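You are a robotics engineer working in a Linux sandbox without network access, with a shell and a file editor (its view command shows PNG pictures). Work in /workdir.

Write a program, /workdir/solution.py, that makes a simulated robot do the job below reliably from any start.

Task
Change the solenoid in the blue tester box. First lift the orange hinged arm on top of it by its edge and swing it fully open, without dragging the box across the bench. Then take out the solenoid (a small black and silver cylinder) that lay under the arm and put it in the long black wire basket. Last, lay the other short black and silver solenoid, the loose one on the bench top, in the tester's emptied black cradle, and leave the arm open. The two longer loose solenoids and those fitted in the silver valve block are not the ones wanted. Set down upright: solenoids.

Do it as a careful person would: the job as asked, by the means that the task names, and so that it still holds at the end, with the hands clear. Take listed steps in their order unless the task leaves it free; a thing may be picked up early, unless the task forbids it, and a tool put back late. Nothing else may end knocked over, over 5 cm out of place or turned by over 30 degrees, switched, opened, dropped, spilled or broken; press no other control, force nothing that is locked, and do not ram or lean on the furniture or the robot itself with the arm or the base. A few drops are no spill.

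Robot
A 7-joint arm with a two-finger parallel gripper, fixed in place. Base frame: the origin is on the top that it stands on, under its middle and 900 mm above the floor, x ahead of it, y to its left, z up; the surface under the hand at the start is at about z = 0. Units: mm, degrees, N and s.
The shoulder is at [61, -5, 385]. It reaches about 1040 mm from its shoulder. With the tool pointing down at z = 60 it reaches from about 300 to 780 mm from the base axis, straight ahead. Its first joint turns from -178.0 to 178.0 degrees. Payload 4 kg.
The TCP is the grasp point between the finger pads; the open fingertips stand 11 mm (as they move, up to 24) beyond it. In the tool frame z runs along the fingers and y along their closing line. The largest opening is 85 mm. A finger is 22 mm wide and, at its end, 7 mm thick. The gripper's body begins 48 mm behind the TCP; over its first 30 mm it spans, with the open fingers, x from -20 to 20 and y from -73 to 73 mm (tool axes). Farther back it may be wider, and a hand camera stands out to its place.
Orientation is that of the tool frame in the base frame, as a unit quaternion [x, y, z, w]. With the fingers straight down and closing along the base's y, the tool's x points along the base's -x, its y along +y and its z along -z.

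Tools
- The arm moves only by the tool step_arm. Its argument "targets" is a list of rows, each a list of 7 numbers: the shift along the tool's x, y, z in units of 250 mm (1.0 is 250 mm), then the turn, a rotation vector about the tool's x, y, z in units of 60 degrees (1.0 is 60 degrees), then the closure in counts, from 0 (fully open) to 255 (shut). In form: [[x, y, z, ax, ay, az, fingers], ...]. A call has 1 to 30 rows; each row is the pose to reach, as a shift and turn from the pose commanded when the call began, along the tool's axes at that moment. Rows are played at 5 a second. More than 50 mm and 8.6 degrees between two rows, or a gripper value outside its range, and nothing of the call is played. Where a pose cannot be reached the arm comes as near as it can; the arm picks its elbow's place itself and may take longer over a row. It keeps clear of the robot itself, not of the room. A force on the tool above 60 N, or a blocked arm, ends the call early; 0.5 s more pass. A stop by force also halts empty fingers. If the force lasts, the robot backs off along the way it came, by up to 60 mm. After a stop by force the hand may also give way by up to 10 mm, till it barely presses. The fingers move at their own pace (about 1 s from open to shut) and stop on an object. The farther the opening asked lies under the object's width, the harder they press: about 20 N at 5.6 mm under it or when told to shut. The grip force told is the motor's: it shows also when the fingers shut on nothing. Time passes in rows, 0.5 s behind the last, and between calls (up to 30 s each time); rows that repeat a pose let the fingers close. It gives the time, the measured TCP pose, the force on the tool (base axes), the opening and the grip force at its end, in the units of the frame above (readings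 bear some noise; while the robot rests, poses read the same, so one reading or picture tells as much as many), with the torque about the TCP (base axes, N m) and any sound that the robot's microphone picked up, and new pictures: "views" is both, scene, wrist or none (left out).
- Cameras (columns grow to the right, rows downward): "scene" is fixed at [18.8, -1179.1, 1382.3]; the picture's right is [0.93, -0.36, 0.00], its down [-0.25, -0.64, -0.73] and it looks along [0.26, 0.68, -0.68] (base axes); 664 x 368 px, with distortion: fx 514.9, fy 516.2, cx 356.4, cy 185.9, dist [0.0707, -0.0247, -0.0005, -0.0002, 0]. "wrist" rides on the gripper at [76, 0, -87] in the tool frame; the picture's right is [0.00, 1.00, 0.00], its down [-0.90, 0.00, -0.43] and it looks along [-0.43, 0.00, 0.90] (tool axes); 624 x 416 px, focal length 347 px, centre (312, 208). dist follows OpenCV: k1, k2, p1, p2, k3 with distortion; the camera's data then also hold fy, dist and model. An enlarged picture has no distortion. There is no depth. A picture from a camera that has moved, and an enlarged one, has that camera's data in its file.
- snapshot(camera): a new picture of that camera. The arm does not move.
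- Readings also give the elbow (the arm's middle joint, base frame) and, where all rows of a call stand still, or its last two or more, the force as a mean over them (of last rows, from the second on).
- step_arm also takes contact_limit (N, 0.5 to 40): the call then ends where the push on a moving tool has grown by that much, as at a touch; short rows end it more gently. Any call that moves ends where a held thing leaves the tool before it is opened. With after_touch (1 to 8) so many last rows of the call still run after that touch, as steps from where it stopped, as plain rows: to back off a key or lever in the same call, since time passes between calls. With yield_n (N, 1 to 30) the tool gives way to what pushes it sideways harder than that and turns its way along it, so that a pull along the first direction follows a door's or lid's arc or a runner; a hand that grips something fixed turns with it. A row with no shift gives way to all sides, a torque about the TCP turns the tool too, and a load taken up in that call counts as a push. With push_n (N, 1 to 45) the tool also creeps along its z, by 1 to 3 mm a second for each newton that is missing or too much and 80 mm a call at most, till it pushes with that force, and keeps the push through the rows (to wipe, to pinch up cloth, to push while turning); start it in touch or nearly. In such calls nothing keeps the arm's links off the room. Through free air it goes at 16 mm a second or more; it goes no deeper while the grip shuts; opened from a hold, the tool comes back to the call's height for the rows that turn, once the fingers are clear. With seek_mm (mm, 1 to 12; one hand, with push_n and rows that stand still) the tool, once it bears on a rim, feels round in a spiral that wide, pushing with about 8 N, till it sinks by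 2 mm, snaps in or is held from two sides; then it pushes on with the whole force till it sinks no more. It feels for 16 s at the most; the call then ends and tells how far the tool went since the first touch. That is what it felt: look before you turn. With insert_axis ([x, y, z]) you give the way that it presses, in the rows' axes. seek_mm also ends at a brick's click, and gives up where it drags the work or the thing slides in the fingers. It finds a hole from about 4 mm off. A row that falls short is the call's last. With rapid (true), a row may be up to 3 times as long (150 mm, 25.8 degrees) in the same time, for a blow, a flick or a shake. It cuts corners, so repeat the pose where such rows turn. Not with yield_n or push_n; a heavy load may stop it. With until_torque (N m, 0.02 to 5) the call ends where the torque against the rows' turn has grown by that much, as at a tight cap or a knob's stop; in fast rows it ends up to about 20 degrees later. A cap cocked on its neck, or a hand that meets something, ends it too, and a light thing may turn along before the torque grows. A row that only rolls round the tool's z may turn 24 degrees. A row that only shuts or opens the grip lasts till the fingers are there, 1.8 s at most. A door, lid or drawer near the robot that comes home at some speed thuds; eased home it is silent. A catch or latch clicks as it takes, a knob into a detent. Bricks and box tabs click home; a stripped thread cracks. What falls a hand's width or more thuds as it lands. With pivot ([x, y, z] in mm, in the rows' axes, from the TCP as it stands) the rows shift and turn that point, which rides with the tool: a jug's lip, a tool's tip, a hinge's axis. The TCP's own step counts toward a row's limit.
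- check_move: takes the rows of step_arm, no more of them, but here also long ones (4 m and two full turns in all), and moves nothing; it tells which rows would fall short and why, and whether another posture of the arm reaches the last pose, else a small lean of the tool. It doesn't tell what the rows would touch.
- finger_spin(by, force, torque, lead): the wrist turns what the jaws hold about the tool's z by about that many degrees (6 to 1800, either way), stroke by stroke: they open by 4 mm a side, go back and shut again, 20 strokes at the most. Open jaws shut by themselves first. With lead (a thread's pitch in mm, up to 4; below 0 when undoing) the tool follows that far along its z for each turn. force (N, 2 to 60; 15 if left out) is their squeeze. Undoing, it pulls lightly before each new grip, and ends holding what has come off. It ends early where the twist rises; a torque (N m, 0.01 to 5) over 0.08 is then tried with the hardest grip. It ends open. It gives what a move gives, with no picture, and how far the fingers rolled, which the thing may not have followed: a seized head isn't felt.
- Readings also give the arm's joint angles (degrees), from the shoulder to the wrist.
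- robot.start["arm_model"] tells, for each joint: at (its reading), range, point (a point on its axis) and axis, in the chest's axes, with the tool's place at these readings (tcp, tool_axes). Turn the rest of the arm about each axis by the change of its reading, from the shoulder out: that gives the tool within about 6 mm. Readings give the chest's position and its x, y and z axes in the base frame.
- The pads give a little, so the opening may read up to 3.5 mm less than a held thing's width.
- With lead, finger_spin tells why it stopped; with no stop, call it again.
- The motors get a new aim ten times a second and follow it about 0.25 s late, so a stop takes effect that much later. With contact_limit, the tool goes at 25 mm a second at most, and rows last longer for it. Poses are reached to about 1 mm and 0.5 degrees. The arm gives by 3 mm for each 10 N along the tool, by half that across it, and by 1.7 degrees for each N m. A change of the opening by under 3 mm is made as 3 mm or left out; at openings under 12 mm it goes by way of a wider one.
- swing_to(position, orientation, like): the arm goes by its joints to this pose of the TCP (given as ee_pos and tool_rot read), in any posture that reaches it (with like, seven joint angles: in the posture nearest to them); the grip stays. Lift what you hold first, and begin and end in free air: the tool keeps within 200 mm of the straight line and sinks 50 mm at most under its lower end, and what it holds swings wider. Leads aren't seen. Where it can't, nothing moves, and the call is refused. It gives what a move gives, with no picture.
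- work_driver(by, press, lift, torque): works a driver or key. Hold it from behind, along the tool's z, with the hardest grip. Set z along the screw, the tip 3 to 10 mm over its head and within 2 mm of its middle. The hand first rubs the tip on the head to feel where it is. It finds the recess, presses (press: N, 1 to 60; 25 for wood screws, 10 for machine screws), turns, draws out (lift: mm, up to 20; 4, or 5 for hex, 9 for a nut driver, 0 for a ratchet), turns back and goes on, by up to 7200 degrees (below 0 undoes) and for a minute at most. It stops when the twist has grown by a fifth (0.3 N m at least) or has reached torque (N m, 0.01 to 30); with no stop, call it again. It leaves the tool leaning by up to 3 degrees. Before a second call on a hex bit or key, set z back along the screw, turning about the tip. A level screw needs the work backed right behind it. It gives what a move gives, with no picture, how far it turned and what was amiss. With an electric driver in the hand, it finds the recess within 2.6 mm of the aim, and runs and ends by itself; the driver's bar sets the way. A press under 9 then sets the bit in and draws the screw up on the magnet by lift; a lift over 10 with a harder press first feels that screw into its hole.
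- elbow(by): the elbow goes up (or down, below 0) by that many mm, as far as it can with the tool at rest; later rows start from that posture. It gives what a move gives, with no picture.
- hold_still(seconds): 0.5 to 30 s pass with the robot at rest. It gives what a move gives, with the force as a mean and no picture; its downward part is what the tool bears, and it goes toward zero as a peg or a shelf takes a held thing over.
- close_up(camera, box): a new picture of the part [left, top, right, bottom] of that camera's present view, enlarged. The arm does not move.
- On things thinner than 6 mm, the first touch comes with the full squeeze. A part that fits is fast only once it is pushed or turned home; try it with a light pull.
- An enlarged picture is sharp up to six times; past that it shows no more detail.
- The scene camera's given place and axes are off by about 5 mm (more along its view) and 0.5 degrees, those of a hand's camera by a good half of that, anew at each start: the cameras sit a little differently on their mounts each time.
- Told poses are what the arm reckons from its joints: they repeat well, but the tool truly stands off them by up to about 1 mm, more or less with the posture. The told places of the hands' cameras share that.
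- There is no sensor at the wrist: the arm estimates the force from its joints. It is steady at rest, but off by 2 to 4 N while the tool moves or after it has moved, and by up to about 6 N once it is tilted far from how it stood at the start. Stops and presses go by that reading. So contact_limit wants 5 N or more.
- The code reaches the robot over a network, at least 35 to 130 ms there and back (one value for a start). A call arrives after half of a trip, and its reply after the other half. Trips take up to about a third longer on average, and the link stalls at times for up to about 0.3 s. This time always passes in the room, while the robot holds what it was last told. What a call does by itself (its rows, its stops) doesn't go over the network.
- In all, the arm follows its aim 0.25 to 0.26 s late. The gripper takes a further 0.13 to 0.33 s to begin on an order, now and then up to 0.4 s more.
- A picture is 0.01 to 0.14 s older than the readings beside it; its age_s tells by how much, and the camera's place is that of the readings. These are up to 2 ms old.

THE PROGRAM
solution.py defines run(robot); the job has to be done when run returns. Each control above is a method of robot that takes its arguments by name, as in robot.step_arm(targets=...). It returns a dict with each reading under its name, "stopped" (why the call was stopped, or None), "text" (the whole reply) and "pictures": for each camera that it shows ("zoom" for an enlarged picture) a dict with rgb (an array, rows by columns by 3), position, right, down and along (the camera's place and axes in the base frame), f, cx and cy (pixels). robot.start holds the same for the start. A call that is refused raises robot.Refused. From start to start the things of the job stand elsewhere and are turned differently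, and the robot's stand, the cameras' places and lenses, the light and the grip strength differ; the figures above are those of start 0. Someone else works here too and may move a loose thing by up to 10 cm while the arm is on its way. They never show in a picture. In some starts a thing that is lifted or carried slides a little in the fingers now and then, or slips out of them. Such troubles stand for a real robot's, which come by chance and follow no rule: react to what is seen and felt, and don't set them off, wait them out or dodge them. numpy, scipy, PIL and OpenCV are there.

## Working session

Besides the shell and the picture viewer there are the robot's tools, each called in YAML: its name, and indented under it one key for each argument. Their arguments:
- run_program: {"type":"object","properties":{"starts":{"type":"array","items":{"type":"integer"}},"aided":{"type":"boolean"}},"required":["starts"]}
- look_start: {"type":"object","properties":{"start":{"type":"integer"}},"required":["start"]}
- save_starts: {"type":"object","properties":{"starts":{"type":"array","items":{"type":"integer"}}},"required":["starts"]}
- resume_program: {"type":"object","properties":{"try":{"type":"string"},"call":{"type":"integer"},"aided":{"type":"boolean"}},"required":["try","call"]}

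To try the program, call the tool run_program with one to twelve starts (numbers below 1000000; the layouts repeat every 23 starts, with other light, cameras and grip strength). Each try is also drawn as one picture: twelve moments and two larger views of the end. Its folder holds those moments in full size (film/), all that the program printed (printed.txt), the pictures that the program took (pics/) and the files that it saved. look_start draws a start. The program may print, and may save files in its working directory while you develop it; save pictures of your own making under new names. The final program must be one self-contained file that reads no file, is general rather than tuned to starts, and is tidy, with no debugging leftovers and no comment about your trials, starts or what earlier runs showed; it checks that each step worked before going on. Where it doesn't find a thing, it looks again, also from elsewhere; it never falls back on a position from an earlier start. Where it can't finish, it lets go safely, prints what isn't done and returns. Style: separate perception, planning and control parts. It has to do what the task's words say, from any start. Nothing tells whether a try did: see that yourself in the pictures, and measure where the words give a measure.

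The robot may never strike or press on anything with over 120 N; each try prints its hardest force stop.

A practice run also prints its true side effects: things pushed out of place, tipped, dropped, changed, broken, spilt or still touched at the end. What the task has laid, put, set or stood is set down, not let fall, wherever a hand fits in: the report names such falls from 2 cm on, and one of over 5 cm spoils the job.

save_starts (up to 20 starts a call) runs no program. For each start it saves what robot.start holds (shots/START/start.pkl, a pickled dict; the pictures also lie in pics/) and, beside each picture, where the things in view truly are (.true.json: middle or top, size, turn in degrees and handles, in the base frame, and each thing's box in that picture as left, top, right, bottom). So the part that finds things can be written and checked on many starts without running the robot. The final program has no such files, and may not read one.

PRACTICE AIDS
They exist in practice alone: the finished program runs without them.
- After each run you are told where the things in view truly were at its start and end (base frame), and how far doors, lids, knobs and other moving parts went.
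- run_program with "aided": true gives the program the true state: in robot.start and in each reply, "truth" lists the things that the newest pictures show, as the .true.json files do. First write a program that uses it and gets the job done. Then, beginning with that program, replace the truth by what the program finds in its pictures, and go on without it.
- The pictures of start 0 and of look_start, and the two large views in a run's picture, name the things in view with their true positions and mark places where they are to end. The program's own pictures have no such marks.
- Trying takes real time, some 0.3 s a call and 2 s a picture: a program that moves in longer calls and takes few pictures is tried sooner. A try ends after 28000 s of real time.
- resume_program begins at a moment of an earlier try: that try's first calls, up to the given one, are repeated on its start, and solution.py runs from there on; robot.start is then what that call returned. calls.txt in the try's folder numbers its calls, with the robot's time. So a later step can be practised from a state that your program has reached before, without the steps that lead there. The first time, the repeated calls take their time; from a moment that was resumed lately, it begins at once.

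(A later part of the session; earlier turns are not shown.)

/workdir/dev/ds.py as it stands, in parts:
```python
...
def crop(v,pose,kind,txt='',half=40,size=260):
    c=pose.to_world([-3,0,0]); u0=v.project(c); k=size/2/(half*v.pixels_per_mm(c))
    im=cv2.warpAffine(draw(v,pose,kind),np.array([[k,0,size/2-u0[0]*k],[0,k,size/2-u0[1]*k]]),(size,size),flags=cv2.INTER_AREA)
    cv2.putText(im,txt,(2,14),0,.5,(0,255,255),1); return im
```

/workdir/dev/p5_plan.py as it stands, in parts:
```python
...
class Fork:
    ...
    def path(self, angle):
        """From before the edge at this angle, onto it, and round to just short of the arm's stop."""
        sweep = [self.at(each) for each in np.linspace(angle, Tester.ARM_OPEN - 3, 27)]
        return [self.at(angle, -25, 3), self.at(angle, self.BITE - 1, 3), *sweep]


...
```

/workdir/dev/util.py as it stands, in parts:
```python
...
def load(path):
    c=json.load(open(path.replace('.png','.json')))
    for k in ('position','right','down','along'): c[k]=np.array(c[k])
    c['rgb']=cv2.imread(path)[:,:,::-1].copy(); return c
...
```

run_program:
  starts: [164,165,166,167,168,169,170,171,172,173,174,175]

```text
start 164: the program ran to its end; ended at 178 s after 90 calls; force stops 0; side effects: none; picture: runs/041_start164/film.png
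truly, at the start (base frame, mm): probe arm middle [562.0, 109.0, 115.0], turned to 0.1 degrees (shut -9.0, open 106.0); spare solenoid middle [550.0, 86.0, 94.0], turned -45.0 degrees; mesh basket top [952.0, -55.0, 5.0], turned 149.0 degrees; lock-up solenoid middle [218.0, -317.0, 16.0], turned -9.0 degrees; tester cradle top [544.0, 92.0, 79.0], turned -45.0 degrees; solenoid tester middle [544.0, 92.0, 60.0], turned -45.0 degrees; steel parts dish middle [474.0, -134.0, 21.0], turned -45.0 degrees; test key middle [544.0, -22.0, 35.0], slid to -0.0 (shut 0.0, open 2.0); servo cover middle [375.0, -49.0, 6.0], turned -45.0 degrees; tester on key middle [516.0, 7.0, 35.0], slid to -0.0 (shut 0.0, open 2.0)
truly, at the end (base frame, mm): probe arm middle [600.0, 147.0, 152.0], turned to 106.0 degrees (shut -9.0, open 106.0); spare solenoid middle [891.0, -14.0, 19.0], turned -33.0 degrees; mesh basket top [952.0, -55.0, 5.0], turned 149.0 degrees; lock-up solenoid middle [544.0, 93.0, 95.0], turned -44.0 degrees; tester cradle top [544.0, 92.0, 79.0], turned -45.0 degrees; solenoid tester middle [544.0, 92.0, 60.0], turned -45.0 degrees; tester on key middle [516.0, 7.0, 35.0], slid to -0.0 (shut 0.0, open 2.0); test key middle [544.0, -22.0, 35.0], slid to -0.0 (shut 0.0, open 2.0); solenoid tester cord middle [664.0, 264.0, 38.0]; servo cover middle [375.0, -49.0, 6.0], turned -45.0 degrees; steel parts dish middle [474.0, -134.0, 21.0], turned -45.0 degrees; bath heat key middle [315.0, 259.0, 45.0], slid to -0.0 (shut 0.0, open 2.0); funnel middle [276.0, 50.0, 63.0], turned -45.0 degrees; bath lid middle [311.0, 396.0, 205.0], turned -45.0 degrees; ultrasonic bath plug middle [525.0, 526.0, 270.0], turned -45.0 degrees
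truly, parts that move: probe arm turns from -9 (shut) to 106 (open) degrees: 0.1 at the start, 0.1 to 106 on the way, 106 at the end; test key slides from 0 (shut) to 2 (open) mm: -0 at the start, -0 to -0 on the way, -0 at the end; tester on key slides from 0 (shut) to 2 (open) mm: -0 at the start, -0 to -0 on the way, -0 at the end; bath heat key slides from 0 (shut) to 2 (open) mm: -0 at the start, -0 to -0 on the way, -0 at the end
Done: the old solenoid is in the basket, the new one in the cradle, and the orange arm is open.

start 165: the program ran to its end; ended at 175 s after 87 calls; force stops 0; side effects: none; picture: runs/041_start165/film.png
truly, at the start (base frame, mm): probe arm middle [597.0, 74.0, 115.0], turned to 0.1 degrees (shut -9.0, open 106.0); spare solenoid middle [586.0, 51.0, 94.0], turned -45.0 degrees; lock-up solenoid middle [294.0, -270.0, 16.0], turned -81.0 degrees; tester cradle top [580.0, 57.0, 79.0], turned -45.0 degrees; solenoid tester middle [580.0, 57.0, 60.0], turned -45.0 degrees; bath lid middle [346.0, 361.0, 205.0], turned -45.0 degrees; ultrasonic bath plug middle [561.0, 490.0, 270.0], turned -45.0 degrees; ultrasonic bath middle [346.0, 361.0, 93.0], turned -45.0 degrees; ultrasonic bath cord middle [517.0, 474.0, 68.0]; solenoid tester plug middle [759.0, 292.0, 200.0], turned -45.0 degrees; lid middle [276.0, 629.0, 216.0], turned -45.0 degrees
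truly, at the end (base frame, mm): probe arm middle [635.0, 112.0, 152.0], turned to 106.0 degrees (shut -9.0, open 106.0); spare solenoid middle [859.0, -64.0, 20.0], turned -37.0 degrees; mesh basket top [916.0, -106.0, 5.0], turned -30.0 degrees; lock-up solenoid middle [582.0, 57.0, 95.0], turned -45.0 degrees; tester cradle top [580.0, 57.0, 79.0], turned -45.0 degrees; solenoid tester middle [580.0, 57.0, 60.0], turned -45.0 degrees; tester on key middle [551.0, -29.0, 35.0], slid to -0.0 (shut 0.0, open 2.0); test key middle [579.0, -57.0, 35.0], slid to -0.0 (shut 0.0, open 2.0); solenoid tester plug middle [759.0, 292.0, 200.0], turned -45.0 degrees; solenoid tester cord middle [699.0, 229.0, 38.0]; servo cover middle [410.0, -85.0, 6.0], turned -45.0 degrees; steel parts dish middle [509.0, -170.0, 21.0], turned -45.0 degrees; bath heat key middle [351.0, 224.0, 45.0], slid to -0.0 (shut 0.0, open 2.0); funnel middle [311.0, 14.0, 63.0], turned -45.0 degrees; bath lid middle [346.0, 361.0, 205.0], turned -45.0 degrees; ultrasonic bath plug middle [561.0, 490.0, 270.0], turned -45.0 degrees
truly, parts that move: probe arm turns from -9 (shut) to 106 (open) degrees: 0.1 at the start, 0.1 to 106 on the way, 106 at the end; tester on key slides from 0 (shut) to 2 (open) mm: -0 at the start, -0 to -0 on the way, -0 at the end; test key slides from 0 (shut) to 2 (open) mm: -0 at the start, -0 to -0 on the way, -0 at the end; bath heat key slides from 0 (shut) to 2 (open) mm: -0 at the start, -0 to -0 on the way, -0 at the end
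Done: the old solenoid is in the basket, the new one in the cradle, and the orange arm is open.

start 166: the program ran to its end; ended at 210 s after 103 calls; force stops 0; side effects: none; picture: runs/041_start166/film.png
truly, at the start (base frame, mm): probe arm middle [455.0, 215.0, 115.0], turned to 0.1 degrees (shut -9.0, open 106.0); spare solenoid middle [444.0, 192.0, 94.0], turned -45.0 degrees; mesh basket top [875.0, 51.0, 5.0], turned -42.0 degrees; lock-up solenoid middle [350.0, -166.0, 16.0], turned -55.0 degrees; tester cradle top [438.0, 198.0, 79.0], turned -45.0 degrees; solenoid tester middle [438.0, 198.0, 60.0], turned -45.0 degrees; steel parts dish middle [368.0, -28.0, 21.0], turned -45.0 degrees
truly, at the end (base frame, mm): probe arm middle [494.0, 254.0, 152.0], turned to 106.0 degrees (shut -9.0, open 106.0); spare solenoid middle [825.0, 98.0, 19.0], turned -43.0 degrees; mesh basket top [875.0, 51.0, 5.0], turned -42.0 degrees; lock-up solenoid middle [439.0, 198.0, 95.0], turned -45.0 degrees; tester cradle top [438.0, 198.0, 79.0], turned -45.0 degrees; solenoid tester middle [438.0, 198.0, 60.0], turned -45.0 degrees; tester on key middle [410.0, 113.0, 35.0], slid to -0.0 (shut 0.0, open 2.0); test key middle [438.0, 84.0, 35.0], slid to -0.0 (shut 0.0, open 2.0); solenoid tester plug middle [617.0, 434.0, 200.0], turned -45.0 degrees; solenoid tester cord middle [558.0, 370.0, 38.0]; servo cover middle [269.0, 57.0, 6.0], turned -45.0 degrees; steel parts dish middle [368.0, -28.0, 21.0], turned -45.0 degrees; bath heat key middle [209.0, 365.0, 45.0], slid to -0.0 (shut 0.0, open 2.0); funnel middle [170.0, 156.0, 63.0], turned -45.0 degrees; bath lid middle [205.0, 502.0, 205.0], turned -45.0 degrees; ultrasonic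 bath plug middle [419.0, 632.0, 270.0], turned -45.0 degrees
truly, parts that move: probe arm turns from -9 (shut) to 106 (open) degrees: 0.1 at the start, 0.1 to 106 on the way, 106 at the end; tester on key slides from 0 (shut) to 2 (open) mm: -0 at the start, -0 to -0 on the way, -0 at the end; test key slides from 0 (shut) to 2 (open) mm: -0 at the start, -0 to -0 on the way, -0 at the end; pliers handle turns from 0 (shut) to 24 (open) degrees: -0 at the start, -0 to -0 on the way, -0 at the end; bath heat key slides from 0 (shut) to 2 (open) mm: -0 at the start, -0 to -0 on the way, -0 at the end
Trying again: the new solenoid is no longer where it was.
Done: the old solenoid is in the basket, the new one in the cradle, and the orange arm is open.

start 167: the program ran to its end; ended at 178 s after 87 calls; force stops 0; side effects: none; picture: runs/041_start167/film.png
truly, at the start (base frame, mm): probe arm middle [562.0, 38.0, 115.0], turned to 0.1 degrees (shut -9.0, open 106.0); spare solenoid middle [550.0, 15.0, 94.0], turned -45.0 degrees; lock-up solenoid middle [321.0, -246.0, 16.0], turned -54.0 degrees; tester cradle top [544.0, 21.0, 79.0], turned -45.0 degrees; solenoid tester middle [544.0, 21.0, 60.0], turned -45.0 degrees; solenoid tester plug middle [723.0, 257.0, 200.0], turned -45.0 degrees; bath lid middle [311.0, 325.0, 205.0], turned -45.0 degrees
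truly, at the end (base frame, mm): probe arm middle [600.0, 77.0, 152.0], turned to 106.0 degrees (shut -9.0, open 106.0); spare solenoid middle [911.0, -126.0, 19.0], turned -83.0 degrees; lock-up solenoid middle [544.0, 21.0, 95.0], turned -45.0 degrees; tester cradle top [544.0, 21.0, 79.0], turned -45.0 degrees; solenoid tester middle [544.0, 21.0, 60.0], turned -45.0 degrees; tester on key middle [516.0, -64.0, 35.0], slid to -0.0 (shut 0.0, open 2.0); test key middle [544.0, -92.0, 35.0], slid to -0.0 (shut 0.0, open 2.0); solenoid tester plug middle [723.0, 257.0, 200.0], turned -45.0 degrees; solenoid tester cord middle [664.0, 193.0, 38.0]; servo cover middle [375.0, -120.0, 6.0], turned -45.0 degrees; steel parts dish middle [474.0, -205.0, 21.0], turned -45.0 degrees; bath heat key middle [316.0, 188.0, 45.0], slid to -0.0 (shut 0.0, open 2.0); funnel middle [276.0, -21.0, 63.0], turned -45.0 degrees; bath lid middle [311.0, 325.0, 205.0], turned -45.0 degrees; ultrasonic bath plug middle [525.0, 455.0, 270.0], turned -45.0 degrees
truly, parts that move: probe arm turns from -9 (shut) to 106 (open) degrees: 0.1 at the start, 0.1 to 106 on the way, 106 at the end; tester on key slides from 0 (shut) to 2 (open) mm: -0 at the start, -0 to -0 on the way, -0 at the end; test key slides from 0 (shut) to 2 (open) mm: -0 at the start, -0 to -0 on the way, -0 at the end; bath heat key slides from 0 (shut) to 2 (open) mm: -0 at the start, -0 to -0 on the way, -0 at the end
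Done: the old solenoid is in the basket, the new one in the cradle, and the orange arm is open.

start 168: the program ran to its end; ended at 180 s after 89 calls; force stops 0; side effects: none; picture: runs/041_start168/film.png
truly, at the start (base frame, mm): probe arm middle [562.0, 109.0, 115.0], turned to 0.1 degrees (shut -9.0, open 106.0); spare solenoid middle [550.0, 86.0, 94.0], turned -45.0 degrees; mesh basket top [890.0, -99.0, 5.0], turned -25.0 degrees; lock-up solenoid middle [173.0, -226.0, 16.0], turned 136.0 degrees; tester cradle top [544.0, 92.0, 79.0], turned -45.0 degrees; solenoid tester middle [544.0, 92.0, 60.0], turned -45.0 degrees; test key middle [544.0, -22.0, 35.0], slid to -0.0 (shut 0.0, open 2.0); tester on key middle [516.0, 7.0, 35.0], slid to -0.0 (shut 0.0, open 2.0); steel parts dish middle [474.0, -134.0, 21.0], turned -45.0 degrees
truly, at the end (base frame, mm): probe arm middle [600.0, 147.0, 152.0], turned to 106.0 degrees (shut -9.0, open 106.0); spare solenoid middle [817.0, -96.0, 19.0], turned -26.0 degrees; mesh basket top [890.0, -99.0, 5.0], turned -25.0 degrees; lock-up solenoid middle [545.0, 93.0, 95.0], turned 135.0 degrees; tester cradle top [544.0, 92.0, 79.0], turned -45.0 degrees; solenoid tester middle [544.0, 92.0, 60.0], turned -45.0 degrees; tester on key middle [516.0, 7.0, 35.0], slid to -0.0 (shut 0.0, open 2.0); test key middle [544.0, -22.0, 35.0], slid to -0.0 (shut 0.0, open 2.0); solenoid tester plug middle [723.0, 328.0, 200.0], turned -45.0 degrees; solenoid tester cord middle [664.0, 264.0, 38.0]; servo cover middle [375.0, -49.0, 6.0], turned -45.0 degrees; steel parts dish middle [474.0, -134.0, 21.0], turned -45.0 degrees; bath heat key middle [315.0, 259.0, 45.0], slid to -0.0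 (shut 0.0, open 2.0); funnel middle [276.0, 50.0, 63.0], turned -45.0 degrees; bath lid middle [311.0, 396.0, 205.0], turned -45.0 degrees; ultrasonic bath plug middle [525.0, 526.0, 270.0], turned -45.0 degrees
truly, parts that move: probe arm turns from -9 (shut) to 106 (open) degrees: 0.1 at the start, 0.1 to 106 on the way, 106 at the end; test key slides from 0 (shut) to 2 (open) mm: -0 at the start, -0 to -0 on the way, -0 at the end; tester on key slides from 0 (shut) to 2 (open) mm: -0 at the start, -0 to -0 on the way, -0 at the end; pliers handle turns from 0 (shut) to 24 (open) degrees: -0 at the start, -0 to -0 on the way, -0 at the end; bath heat key slides from 0 (shut) to 2 (open) mm: -0 at the start, -0 to -0 on the way, -0 at the end
Done: the old solenoid is in the basket, the new one in the cradle, and the orange arm is open.

start 169: the program ran to its end; ended at 185 s after 89 calls; force stops 0; side effects: none; picture: runs/041_start169/film.png
truly, at the start (base frame, mm): probe arm middle [526.0, 74.0, 115.0], turned to 0.1 degrees (shut -9.0, open 106.0); spare solenoid middle [515.0, 51.0, 94.0], turned -45.0 degrees; lock-up solenoid middle [216.0, -212.0, 16.0], turned -36.0 degrees; tester cradle top [509.0, 57.0, 79.0], turned -45.0 degrees; solenoid tester middle [509.0, 57.0, 60.0], turned -45.0 degrees; solenoid tester plug middle [688.0, 292.0, 200.0], turned -45.0 degrees; bath lid middle [276.0, 361.0, 205.0], turned -45.0 degrees
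truly, at the end (base frame, mm): probe arm middle [564.0, 112.0, 152.0], turned to 106.0 degrees (shut -9.0, open 106.0); spare solenoid middle [931.0, -47.0, 19.0], turned -52.0 degrees; lock-up solenoid middle [509.0, 57.0, 95.0], turned -45.0 degrees; tester cradle top [509.0, 57.0, 79.0], turned -45.0 degrees; solenoid tester middle [509.0, 57.0, 60.0], turned -45.0 degrees; tester on key middle [480.0, -29.0, 35.0], slid to -0.0 (shut 0.0, open 2.0); test key middle [509.0, -57.0, 35.0], slid to -0.0 (shut 0.0, open 2.0); solenoid tester plug middle [688.0, 292.0, 200.0], turned -45.0 degrees; solenoid tester cord middle [628.0, 229.0, 38.0]; servo cover middle [339.0, -85.0, 6.0], turned -45.0 degrees; steel parts dish middle [438.0, -170.0, 21.0], turned -45.0 degrees; bath heat key middle [280.0, 224.0, 45.0], slid to -0.0 (shut 0.0, open 2.0); funnel middle [240.0, 14.0, 63.0], turned -45.0 degrees; bath lid middle [276.0, 361.0, 205.0], turned -45.0 degrees; ultrasonic bath plug middle [490.0, 490.0, 270.0], turned -45.0 degrees
truly, parts that move: probe arm turns from -9 (shut) to 106 (open) degrees: 0.1 at the start, 0.1 to 106 on the way, 106 at the end; tester on key slides from 0 (shut) to 2 (open) mm: -0 at the start, -0 to -0 on the way, -0 at the end; test key slides from 0 (shut) to 2 (open) mm: -0 at the start, -0 to -0 on the way, -0 at the end; bath heat key slides from 0 (shut) to 2 (open) mm: -0 at the start, -0 to -0 on the way, -0 at the end
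Done: the old solenoid is in the basket, the new one in the cradle, and the orange arm is open.

start 170: the program ran to its end; ended at 174 s after 86 calls; force stops 0; side effects: none; picture: runs/041_start170/film.png
truly, at the start (base frame, mm): probe arm middle [562.0, 109.0, 115.0], turned to 0.1 degrees (shut -9.0, open 106.0); spare solenoid middle [550.0, 86.0, 94.0], turned -45.0 degrees; mesh basket top [914.0, -107.0, 5.0], turned 147.0 degrees; lock-up solenoid middle [503.0, -326.0, 16.0], turned -50.0 degrees; tester cradle top [544.0, 92.0, 79.0], turned -45.0 degrees; solenoid tester middle [544.0, 92.0, 60.0], turned -45.0 degrees; tester on key middle [516.0, 7.0, 35.0], slid to -0.0 (shut 0.0, open 2.0); funnel middle [276.0, 49.0, 63.0], turned -45.0 degrees; test key middle [544.0, -22.0, 35.0], slid to -0.0 (shut 0.0, open 2.0); bath lid middle [311.0, 396.0, 205.0], turned -45.0 degrees
truly, at the end (base frame, mm): probe arm middle [600.0, 147.0, 152.0], turned to 106.0 degrees (shut -9.0, open 106.0); spare solenoid middle [861.0, -58.0, 19.0], turned -42.0 degrees; mesh basket top [914.0, -107.0, 5.0], turned 147.0 degrees; lock-up solenoid middle [544.0, 92.0, 95.0], turned -45.0 degrees; tester cradle top [544.0, 92.0, 79.0], turned -45.0 degrees; solenoid tester middle [544.0, 92.0, 60.0], turned -45.0 degrees; tester on key middle [516.0, 7.0, 35.0], slid to -0.0 (shut 0.0, open 2.0); test key middle [544.0, -22.0, 35.0], slid to -0.0 (shut 0.0, open 2.0); solenoid tester plug middle [723.0, 327.0, 200.0], turned -45.0 degrees; solenoid tester cord middle [664.0, 264.0, 38.0]; servo cover middle [375.0, -49.0, 6.0], turned -45.0 degrees; steel parts dish middle [474.0, -134.0, 21.0], turned -45.0 degrees; bath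 heat key middle [316.0, 259.0, 45.0], slid to -0.0 (shut 0.0, open 2.0); funnel middle [276.0, 49.0, 63.0], turned -45.0 degrees; bath lid middle [311.0, 396.0, 205.0], turned -45.0 degrees; bath start key middle [287.0, 287.0, 45.0], slid to -0.0 (shut 0.0, open 2.0)
truly, parts that move: probe arm turns from -9 (shut) to 106 (open) degrees: 0.1 at the start, 0.1 to 106 on the way, 106 at the end; tester on key slides from 0 (shut) to 2 (open) mm: -0 at the start, -0 to -0 on the way, -0 at the end; test key slides from 0 (shut) to 2 (open) mm: -0 at the start, -0 to -0 on the way, -0 at the end; bath heat key slides from 0 (shut) to 2 (open) mm: -0 at the start, -0 to -0 on the way, -0 at the end; bath start key slides from 0 (shut) to 2 (open) mm: -0 at the start, -0 to -0 on the way, -0 at the end; pliers handle turns from 0 (shut) to 24 (open) degrees: -0 at the start, -0 to -0 on the way, -0 at the end
Done: the old solenoid is in the basket, the new one in the cradle, and the orange arm is open.

start 171: the program ran to its end; ended at 182 s after 87 calls; force stops 0; side effects: none; picture: runs/041_start171/film.png
truly, at the start (base frame, mm): probe arm middle [491.0, 109.0, 115.0], turned to 0.1 degrees (shut -9.0, open 106.0); spare solenoid middle [480.0, 86.0, 94.0], turned -45.0 degrees; mesh basket top [851.0, -83.0, 5.0], turned 130.0 degrees; lock-up solenoid middle [187.0, -361.0, 16.0], turned 38.0 degrees; tester cradle top [474.0, 92.0, 79.0], turned -45.0 degrees; solenoid tester middle [474.0, 92.0, 60.0], turned -45.0 degrees; steel parts dish middle [403.0, -134.0, 21.0], turned -45.0 degrees
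truly, at the end (base frame, mm): probe arm middle [529.0, 147.0, 152.0], turned to 106.0 degrees (shut -9.0, open 106.0); spare solenoid middle [791.0, -44.0, 19.0], turned -51.0 degrees; mesh basket top [851.0, -83.0, 5.0], turned 130.0 degrees; lock-up solenoid middle [472.0, 91.0, 95.0], turned -46.0 degrees; tester cradle top [474.0, 92.0, 79.0], turned -45.0 degrees; solenoid tester middle [474.0, 92.0, 60.0], turned -45.0 degrees; tester on key middle [445.0, 7.0, 35.0], slid to -0.0 (shut 0.0, open 2.0); test key middle [473.0, -22.0, 35.0], slid to -0.0 (shut 0.0, open 2.0); solenoid tester plug middle [653.0, 328.0, 200.0], turned -45.0 degrees; solenoid tester cord middle [593.0, 264.0, 38.0]; servo cover middle [304.0, -49.0, 6.0], turned -45.0 degrees; steel parts dish middle [403.0, -134.0, 21.0], turned -45.0 degrees; bath heat key middle [245.0, 259.0, 45.0], slid to -0.0 (shut 0.0, open 2.0); funnel middle [205.0, 50.0, 63.0], turned -45.0 degrees; bath lid middle [240.0, 396.0, 205.0], turned -45.0 degrees
truly, parts that move: probe arm turns from -9 (shut) to 106 (open) degrees: 0.1 at the start, 0.1 to 106 on the way, 106 at the end; tester on key slides from 0 (shut) to 2 (open) mm: -0 at the start, -0 to -0 on the way, -0 at the end; test key slides from 0 (shut) to 2 (open) mm: -0 at the start, -0 to -0 on the way, -0 at the end; bath heat key slides from 0 (shut) to 2 (open) mm: -0 at the start, -0 to -0 on the way, -0 at the end
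Done: the old solenoid is in the basket, the new one in the cradle, and the orange arm is open.

start 172: the program ran to its end; ended at 186 s after 87 calls; force stops 0; side effects: none; picture: runs/041_start172/film.png
truly, at the start (base frame, mm): probe arm middle [526.0, 74.0, 115.0], turned to 0.1 degrees (shut -9.0, open 106.0); spare solenoid middle [515.0, 51.0, 94.0], turned -45.0 degrees; mesh basket top [880.0, -60.0, 5.0], turned -61.0 degrees; lock-up solenoid middle [346.0, -534.0, 16.0], turned -33.0 degrees; tester cradle top [509.0, 57.0, 79.0], turned -45.0 degrees; solenoid tester middle [509.0, 57.0, 60.0], turned -45.0 degrees; ultrasonic bath plug middle [490.0, 490.0, 270.0], turned -45.0 degrees; bath lid middle [276.0, 361.0, 205.0], turned -45.0 degrees; solenoid tester plug middle [688.0, 292.0, 200.0], turned -45.0 degrees; ultrasonic bath cord middle [447.0, 474.0, 68.0]; ultrasonic bath middle [276.0, 361.0, 93.0], turned -45.0 degrees; lid middle [205.0, 629.0, 216.0], turned -45.0 degrees; solenoid tester cord middle [628.0, 229.0, 38.0]
truly, at the end (base frame, mm): probe arm middle [564.0, 112.0, 152.0], turned to 106.0 degrees (shut -9.0, open 106.0); spare solenoid middle [856.0, 2.0, 19.0], turned -62.0 degrees; mesh basket top [880.0, -60.0, 5.0], turned -61.0 degrees; lock-up solenoid middle [509.0, 57.0, 95.0], turned -45.0 degrees; tester cradle top [509.0, 57.0, 79.0], turned -45.0 degrees; solenoid tester middle [509.0, 57.0, 60.0], turned -45.0 degrees; tester on key middle [480.0, -29.0, 35.0], slid to -0.0 (shut 0.0, open 2.0); test key middle [509.0, -57.0, 35.0], slid to -0.0 (shut 0.0, open 2.0); solenoid tester plug middle [688.0, 292.0, 200.0], turned -45.0 degrees; solenoid tester cord middle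 [628.0, 229.0, 38.0]; servo cover middle [339.0, -85.0, 6.0], turned -45.0 degrees; steel parts dish middle [438.0, -170.0, 21.0], turned -45.0 degrees; bath heat key middle [280.0, 224.0, 45.0], slid to -0.0 (shut 0.0, open 2.0); funnel middle [240.0, 14.0, 63.0], turned -45.0 degrees; bath lid middle [276.0, 361.0, 205.0], turned -45.0 degrees; ultrasonic bath plug middle [490.0, 490.0, 270.0], turned -45.0 degrees
truly, parts that move: probe arm turns from -9 (shut) to 106 (open) degrees: 0.1 at the start, 0.1 to 106 on the way, 106 at the end; tester on key slides from 0 (shut) to 2 (open) mm: -0 at the start, -0 to -0 on the way, -0 at the end; test key slides from 0 (shut) to 2 (open) mm: -0 at the start, -0 to -0 on the way, -0 at the end; pliers handle turns from 0 (shut) to 24 (open) degrees: -0 at the start, -0 to -0 on the way, -0 at the end; bath heat key slides from 0 (shut) to 2 (open) mm: -0 at the start, -0 to -0 on the way, -0 at the end
Done: the old solenoid is in the basket, the new one in the cradle, and the orange arm is open.

start 173: the program ran to its end; ended at 321 s after 160 calls; force stops 0; side effects: none; picture: runs/041_start173/film.png
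truly, at the start (base frame, mm): probe arm middle [526.0, 74.0, 115.0], turned to 0.1 degrees (shut -9.0, open 106.0); spare solenoid middle [515.0, 51.0, 94.0], turned -45.0 degrees; mesh basket top [833.0, -171.0, 5.0], turned -59.0 degrees; lock-up solenoid middle [218.0, -186.0, 16.0], turned -138.0 degrees; tester cradle top [509.0, 57.0, 79.0], turned -45.0 degrees; solenoid tester middle [509.0, 57.0, 60.0], turned -45.0 degrees; tester on key middle [480.0, -29.0, 35.0], slid to -0.0 (shut 0.0, open 2.0); solenoid tester plug middle [688.0, 292.0, 200.0], turned -45.0 degrees; test key middle [509.0, -57.0, 35.0], slid to -0.0 (shut 0.0, open 2.0)
truly, at the end (base frame, mm): probe arm middle [564.0, 112.0, 152.0], turned to 106.0 degrees (shut -9.0, open 106.0); spare solenoid middle [780.0, -126.0, 19.0], turned -62.0 degrees; mesh basket top [833.0, -171.0, 5.0], turned -59.0 degrees; lock-up solenoid middle [508.0, 56.0, 95.0], turned 135.0 degrees; tester cradle top [509.0, 57.0, 79.0], turned -45.0 degrees; solenoid tester middle [509.0, 57.0, 60.0], turned -45.0 degrees; tester on key middle [480.0, -29.0, 35.0], slid to -0.0 (shut 0.0, open 2.0); test key middle [509.0, -57.0, 35.0], slid to -0.0 (shut 0.0, open 2.0); solenoid tester plug middle [688.0, 292.0, 200.0], turned -45.0 degrees; solenoid tester cord middle [628.0, 229.0, 38.0]; servo cover middle [339.0, -85.0, 6.0], turned -45.0 degrees; steel parts dish middle [438.0, -170.0, 21.0], turned -45.0 degrees; bath heat key middle [280.0, 224.0, 45.0], slid to -0.0 (shut 0.0, open 2.0); funnel middle [240.0, 14.0, 63.0], turned -45.0 degrees; bath lid middle [276.0, 361.0, 205.0], turned -45.0 degrees; bath start key middle [252.0, 252.0, 45.0], slid to -0.0 (shut 0.0, open 2.0)
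truly, parts that move: probe arm turns from -9 (shut) to 106 (open) degrees: 0.1 at the start, 0.1 to 106 on the way, 106 at the end; tester on key slides from 0 (shut) to 2 (open) mm: -0 at the start, -0 to -0 on the way, -0 at the end; test key slides from 0 (shut) to 2 (open) mm: -0 at the start, -0 to -0 on the way, -0 at the end; bath heat key slides from 0 (shut) to 2 (open) mm: -0 at the start, -0 to -0 on the way, -0 at the end; bath start key slides from 0 (shut) to 2 (open) mm: -0 at the start, -0 to -0 on the way, -0 at the end
Trying again: the solenoid slipped out of the fingers.
Trying again: the solenoid slipped out of the fingers.
Trying again: the new solenoid is no longer where it was.
Done: the old solenoid is in the basket, the new one in the cradle, and the orange arm is open.

start 174: the program ran to its end; ended at 227 s after 109 calls; force stops 0; side effects: none; picture: runs/041_start174/film.png
truly, at the start (base frame, mm): probe arm middle [562.0, 38.0, 115.0], turned to 0.1 degrees (shut -9.0, open 106.0); spare solenoid middle [550.0, 15.0, 94.0], turned -45.0 degrees; mesh basket top [914.0, -174.0, 5.0], turned -30.0 degrees; lock-up solenoid middle [202.0, -391.0, 16.0], turned 91.0 degrees; tester cradle top [544.0, 21.0, 79.0], turned -45.0 degrees; solenoid tester middle [544.0, 21.0, 60.0], turned -45.0 degrees; tester on key middle [516.0, -64.0, 35.0], slid to -0.0 (shut 0.0, open 2.0); test key middle [544.0, -92.0, 35.0], slid to -0.0 (shut 0.0, open 2.0); servo cover middle [375.0, -120.0, 6.0], turned -45.0 degrees; funnel middle [276.0, -21.0, 63.0], turned -45.0 degrees; steel parts dish middle [474.0, -205.0, 21.0], turned -45.0 degrees; solenoid tester plug middle [723.0, 257.0, 200.0], turned -45.0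 degrees
truly, at the end (base frame, mm): probe arm middle [600.0, 77.0, 152.0], turned to 106.0 degrees (shut -9.0, open 106.0); spare solenoid middle [851.0, -140.0, 19.0], turned -33.0 degrees; lock-up solenoid middle [545.0, 21.0, 95.0], turned -45.0 degrees; tester cradle top [544.0, 21.0, 79.0], turned -45.0 degrees; solenoid tester middle [544.0, 21.0, 60.0], turned -45.0 degrees; tester on key middle [516.0, -64.0, 35.0], slid to -0.0 (shut 0.0, open 2.0); test key middle [544.0, -92.0, 35.0], slid to -0.0 (shut 0.0, open 2.0); solenoid tester plug middle [723.0, 257.0, 200.0], turned -45.0 degrees; solenoid tester cord middle [664.0, 193.0, 38.0]; servo cover middle [375.0, -120.0, 6.0], turned -45.0 degrees; steel parts dish middle [474.0, -205.0, 21.0], turned -45.0 degrees; bath heat key middle [316.0, 188.0, 45.0], slid to -0.0 (shut 0.0, open 2.0); funnel middle [276.0, -21.0, 63.0], turned -45.0 degrees; bath lid middle [311.0, 325.0, 205.0], turned -45.0 degrees; ultrasonic bath plug middle [525.0, 455.0, 270.0], turned -45.0 degrees
truly, parts that move: probe arm turns from -9 (shut) to 106 (open) degrees: 0.1 at the start, 0.1 to 106 on the way, 106 at the end; tester on key slides from 0 (shut) to 2 (open) mm: -0 at the start, -0 to -0 on the way, -0 at the end; test key slides from 0 (shut) to 2 (open) mm: -0 at the start, -0 to -0 on the way, -0 at the end; pliers handle turns from 0 (shut) to 24 (open) degrees: -0 at the start, -0 to -0 on the way, -0 at the end; bath heat key slides from 0 (shut) to 2 (open) mm: -0 at the start, -0 to -0 on the way, -0 at the end
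Trying again: the new solenoid is no longer where it was.
Done: the old solenoid is in the basket, the new one in the cradle, and the orange arm is open.

start 175: the program ran to its end; ended at 204 s after 102 calls; force stops 0; side effects: none; picture: runs/041_start175/film.png
truly, at the start (base frame, mm): probe arm middle [526.0, 74.0, 115.0], turned to 0.1 degrees (shut -9.0, open 106.0); spare solenoid middle [515.0, 51.0, 94.0], turned -45.0 degrees; mesh basket top [875.0, -109.0, 5.0], turned 104.0 degrees; lock-up solenoid middle [421.0, -365.0, 16.0], turned 90.0 degrees; tester cradle top [509.0, 57.0, 79.0], turned -45.0 degrees; solenoid tester middle [509.0, 57.0, 60.0], turned -45.0 degrees; steel parts dish middle [438.0, -170.0, 21.0], turned -45.0 degrees; test key middle [509.0, -57.0, 35.0], slid to -0.0 (shut 0.0, open 2.0); tester on key middle [480.0, -29.0, 35.0], slid to -0.0 (shut 0.0, open 2.0); spacer sleeve middle [659.0, -364.0, 4.0], turned -45.0 degrees; servo cover middle [339.0, -85.0, 6.0], turned -45.0 degrees; valve body bolt middle [703.0, -314.0, 4.0], turned 178.0 degrees; valve body bolt middle [708.0, -300.0, 4.0], turned 175.0 degrees; valve body bolt middle [700.0, -334.0, 4.0], turned -156.0 degrees; valve body bolt middle [701.0, -346.0, 4.0], turned 176.0 degrees
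truly, at the end (base frame, mm): probe arm middle [564.0, 112.0, 152.0], turned to 106.0 degrees (shut -9.0, open 106.0); spare solenoid middle [866.0, -45.0, 19.0], turned -77.0 degrees; mesh basket top [875.0, -109.0, 5.0], turned 104.0 degrees; lock-up solenoid middle [510.0, 56.0, 95.0], turned -45.0 degrees; tester cradle top [509.0, 57.0, 79.0], turned -45.0 degrees; solenoid tester middle [509.0, 57.0, 60.0], turned -45.0 degrees; tester on key middle [480.0, -29.0, 35.0], slid to -0.0 (shut 0.0, open 2.0); test key middle [509.0, -57.0, 35.0], slid to -0.0 (shut 0.0, open 2.0); solenoid tester plug middle [688.0, 292.0, 200.0], turned -45.0 degrees; solenoid tester cord middle [628.0, 229.0, 38.0]; servo cover middle [339.0, -85.0, 6.0], turned -45.0 degrees; steel parts dish middle [438.0, -170.0, 21.0], turned -45.0 degrees; bath heat key middle [280.0, 224.0, 45.0], slid to -0.0 (shut 0.0, open 2.0); funnel middle [240.0, 14.0, 63.0], turned -45.0 degrees; bath lid middle [276.0, 361.0, 205.0], turned -45.0 degrees; ultrasonic bath plug middle [490.0, 490.0, 270.0], turned -45.0 degrees
truly, parts that move: probe arm turns from -9 (shut) to 106 (open) degrees: 0.1 at the start, 0.1 to 106 on the way, 106 at the end; test key slides from 0 (shut) to 2 (open) mm: -0 at the start, -0 to -0 on the way, -0 at the end; tester on key slides from 0 (shut) to 2 (open) mm: -0 at the start, -0 to -0 on the way, -0 at the end; pliers handle turns from 0 (shut) to 24 (open) degrees: -0 at the start, -0 to -0 on the way, -0 at the end; bath heat key slides from 0 (shut) to 2 (open) mm: -0 at the start, -0 to -0 on the way, -0 at the end
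Trying again: the new solenoid is no longer where it was.
Done: the old solenoid is in the basket, the new one in the cradle, and the orange arm is open.
```

View /workdir/runs/041_start173/film.png

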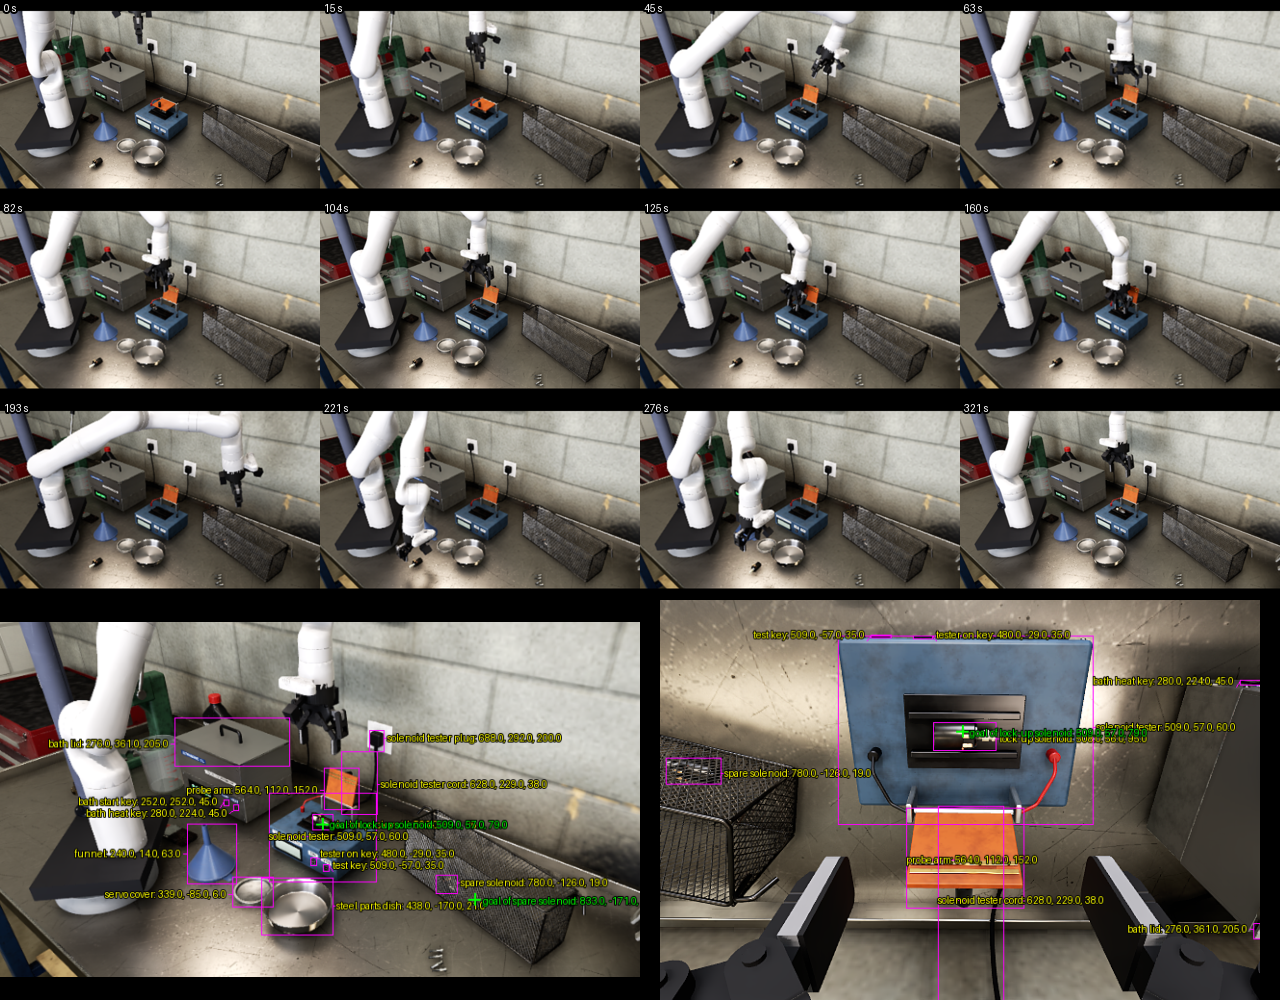

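View /workdir/runs/041_start169/film.png

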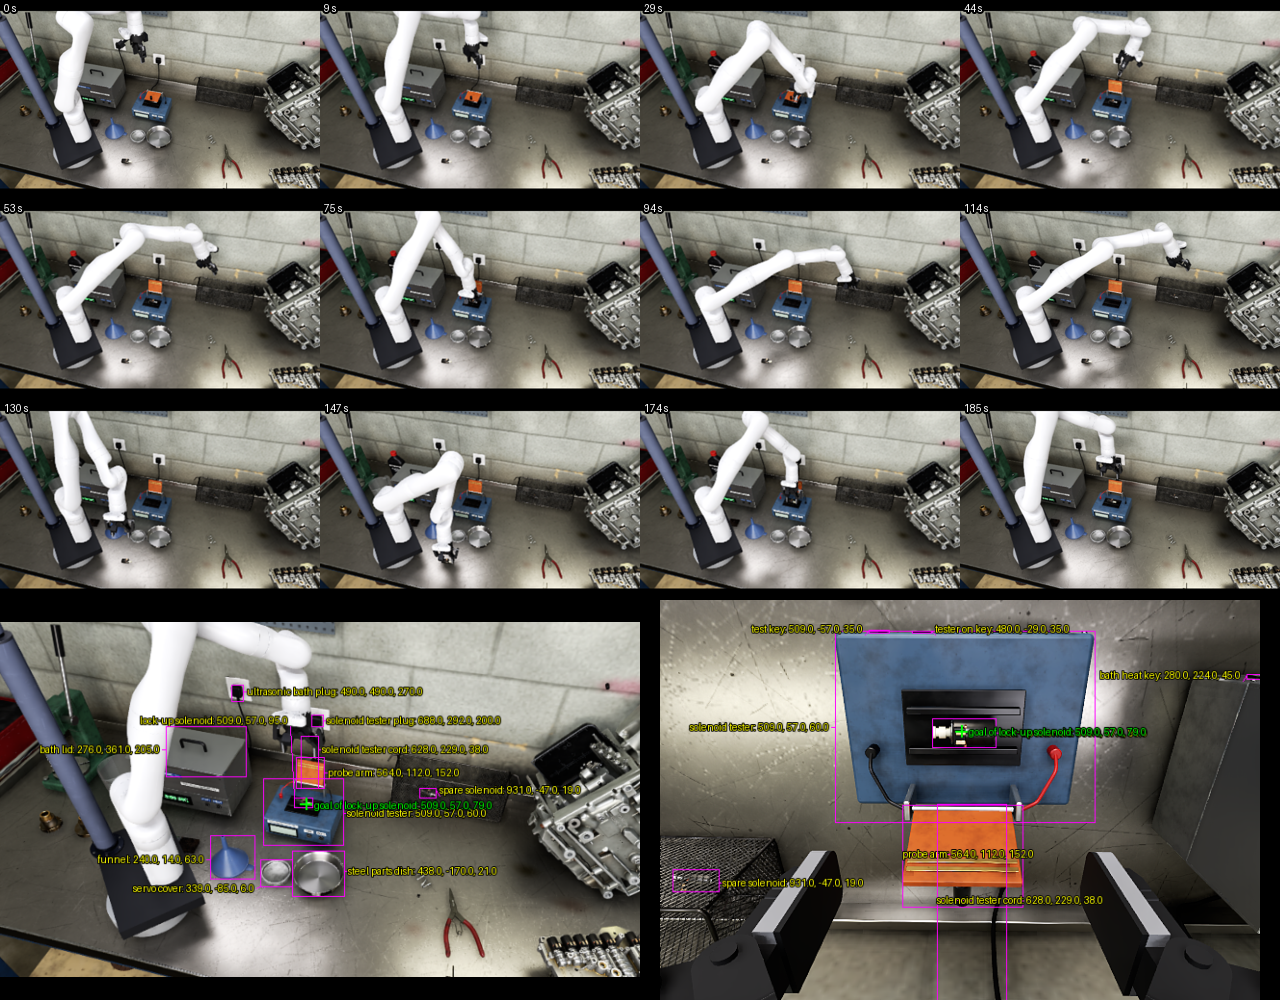

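```bash
cd /workdir/runs; ls 041_start173 041_start173/pics 041_start173/film; cp /workdir/solution.py /workdir/dev/bak/final_041.py; for s in 164 169; do ls 041_start$s/pics | tr '\n' ' '; echo; done
```

```text
041_start173:
calls.txt
film
film.png
pics
printed.txt
solution.py

041_start173/film:
00_0s.png
01_15s.png
02_45s.png
03_63s.png
04_82s.png
05_104s.png
06_125s.png
07_160s.png
08_193s.png
09_221s.png
10_276s.png
11_321s.png

041_start173/pics:
000_scene.json
000_scene.png
000_wrist.json
000_wrist.png
001_scene.json
001_scene.png
004_wrist.json
004_wrist.png
006_zoom.json
006_zoom.png
009_zoom.json
009_zoom.png
011_zoom.json
011_zoom.png
014_wrist.json
014_wrist.png
018_wrist.json
018_wrist.png
028_wrist.json
028_wrist.png
029_scene.json
029_scene.png
034_wrist.json
034_wrist.png
039_zoom.json
039_zoom.png
043_zoom.json
043_zoom.png
054_zoom.json
054_zoom.png
057_zoom.json
057_zoom.png
061_zoom.json
061_zoom.png
065_scene.json
065_scene.png
066_zoom.json
066_zoom.png
067_wrist.json
067_wrist.png
068_zoom.json
068_zoom.png
069_zoom.json
069_zoom.png
070_zoom.json
070_zoom.png
076_zoom.json
076_zoom.png
083_wrist.json
083_wrist.png
084_zoom.json
084_zoom.png
095_zoom.json
095_zoom.png
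099_zoom.json
099_zoom.png
108_wrist.json
108_wrist.png
109_zoom.json
109_zoom.png
121_zoom.json
121_zoom.png
123_scene.json
123_scene.png
124_zoom.json
124_zoom.png
127_zoom.json
127_zoom.png
133_zoom.json
133_zoom.png
143_zoom.json
143_zoom.png
150_zoom.json
150_zoom.png
155_zoom.json
155_zoom.png
156_scene.json
156_scene.png
157_zoom.json
157_zoom.png
158_zoom.json
158_zoom.png
161_zoom.json
161_zoom.png
168_zoom.json
168_zoom.png
177_wrist.json
177_wrist.png
178_zoom.json
178_zoom.png
189_zoom.json
189_zoom.png
190_wrist.json
190_wrist.png
000_scene.json 000_scene.png 000_wrist.json 000_wrist.png 001_scene.json 001_scene.png 004_wrist.json 004_wrist.png 006_zoom.json 006_zoom.png 009_zoom.json 009_zoom.png 011_zoom.json 011_zoom.png 015_wrist.json 015_wrist.png 019_wrist.json 019_wrist.png 029_wrist.json 029_wrist.png 030_scene.json 030_scene.png 034_wrist.json 034_wrist.png 039_zoom.json 039_zoom.png 043_zoom.json 043_zoom.png 052_wrist.json 052_wrist.png 053_zoom.json 053_zoom.png 055_wrist.json 055_wrist.png 056_zoom.json 056_zoom.png 070_zoom.json 070_zoom.png 072_scene.json 072_scene.png 073_zoom.json 073_zoom.png 074_zoom.json 074_zoom.png 075_zoom.json 075_zoom.png 079_zoom.json 079_zoom.png 086_zoom.json 086_zoom.png 097_wrist.json 097_wrist.png 098_zoom.json 098_zoom.png 109_zoom.json 109_zoom.png 110_wrist.json 110_wrist.png 
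000_scene.json 000_scene.png 000_wrist.json 000_wrist.png 001_scene.json 001_scene.png 004_wrist.json 004_wrist.png 006_zoom.json 006_zoom.png 009_zoom.json 009_zoom.png 011_zoom.json 011_zoom.png 015_wrist.json 015_wrist.png 019_wrist.json 019_wrist.png 029_wrist.json 029_wrist.png 030_scene.json 030_scene.png 034_wrist.json 034_wrist.png 040_zoom.json 040_zoom.png 045_zoom.json 045_zoom.png 054_wrist.json 054_wrist.png 055_zoom.json 055_zoom.png 068_zoom.json 068_zoom.png 070_scene.json 070_scene.png 071_zoom.json 071_zoom.png 075_zoom.json 075_zoom.png 083_zoom.json 083_zoom.png 097_wrist.json 097_wrist.png 098_zoom.json 098_zoom.png 108_zoom.json 108_zoom.png 109_wrist.json 109_wrist.png 
```

```bash
cd /workdir; cat > dev/ends.py <<'E'
import sys,glob,json,os,numpy as np
from PIL import Image,ImageDraw
runs=sorted(glob.glob('/workdir/runs/%s_start*'%sys.argv[1]))
tiles=[]
for r in runs:
    zs=sorted(glob.glob(r+'/pics/*_zoom.json'))
    info=[(z,json.load(open(z))) for z in zs]
    def pos(j):
        j=j.get('camera',j); return np.array(j['position'])
    hi=[z for z,j in info if 400<pos(j)[2]<480 and np.hypot(*pos(j)[:2])>640]
    pair=[hi[-1] if hi else zs[0],zs[-1]]
    for z in pair:
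        im=Image.open(z[:-5]+'.png').convert('RGB'); w,h=im.size
        im=im.crop((w//2-int(h*.36),h//2-int(h*.36),w//2+int(h*.36),h//2+int(h*.36))).resize((250,250),Image.LANCZOS)
        ImageDraw.Draw(im).text((3,3),r.split('start')[1]+' '+os.path.basename(z)[:3],fill=(255,255,0)); tiles.append(im)
C=6; M=Image.new('RGB',(250*C,250*-(-len(tiles)//C)))
for i,t in enumerate(tiles): M.paste(t,(250*(i%C),250*(i//C)))
M.save('/workdir/m.png')
E
python dev/ends.py 041
```

```text
(no output)
```

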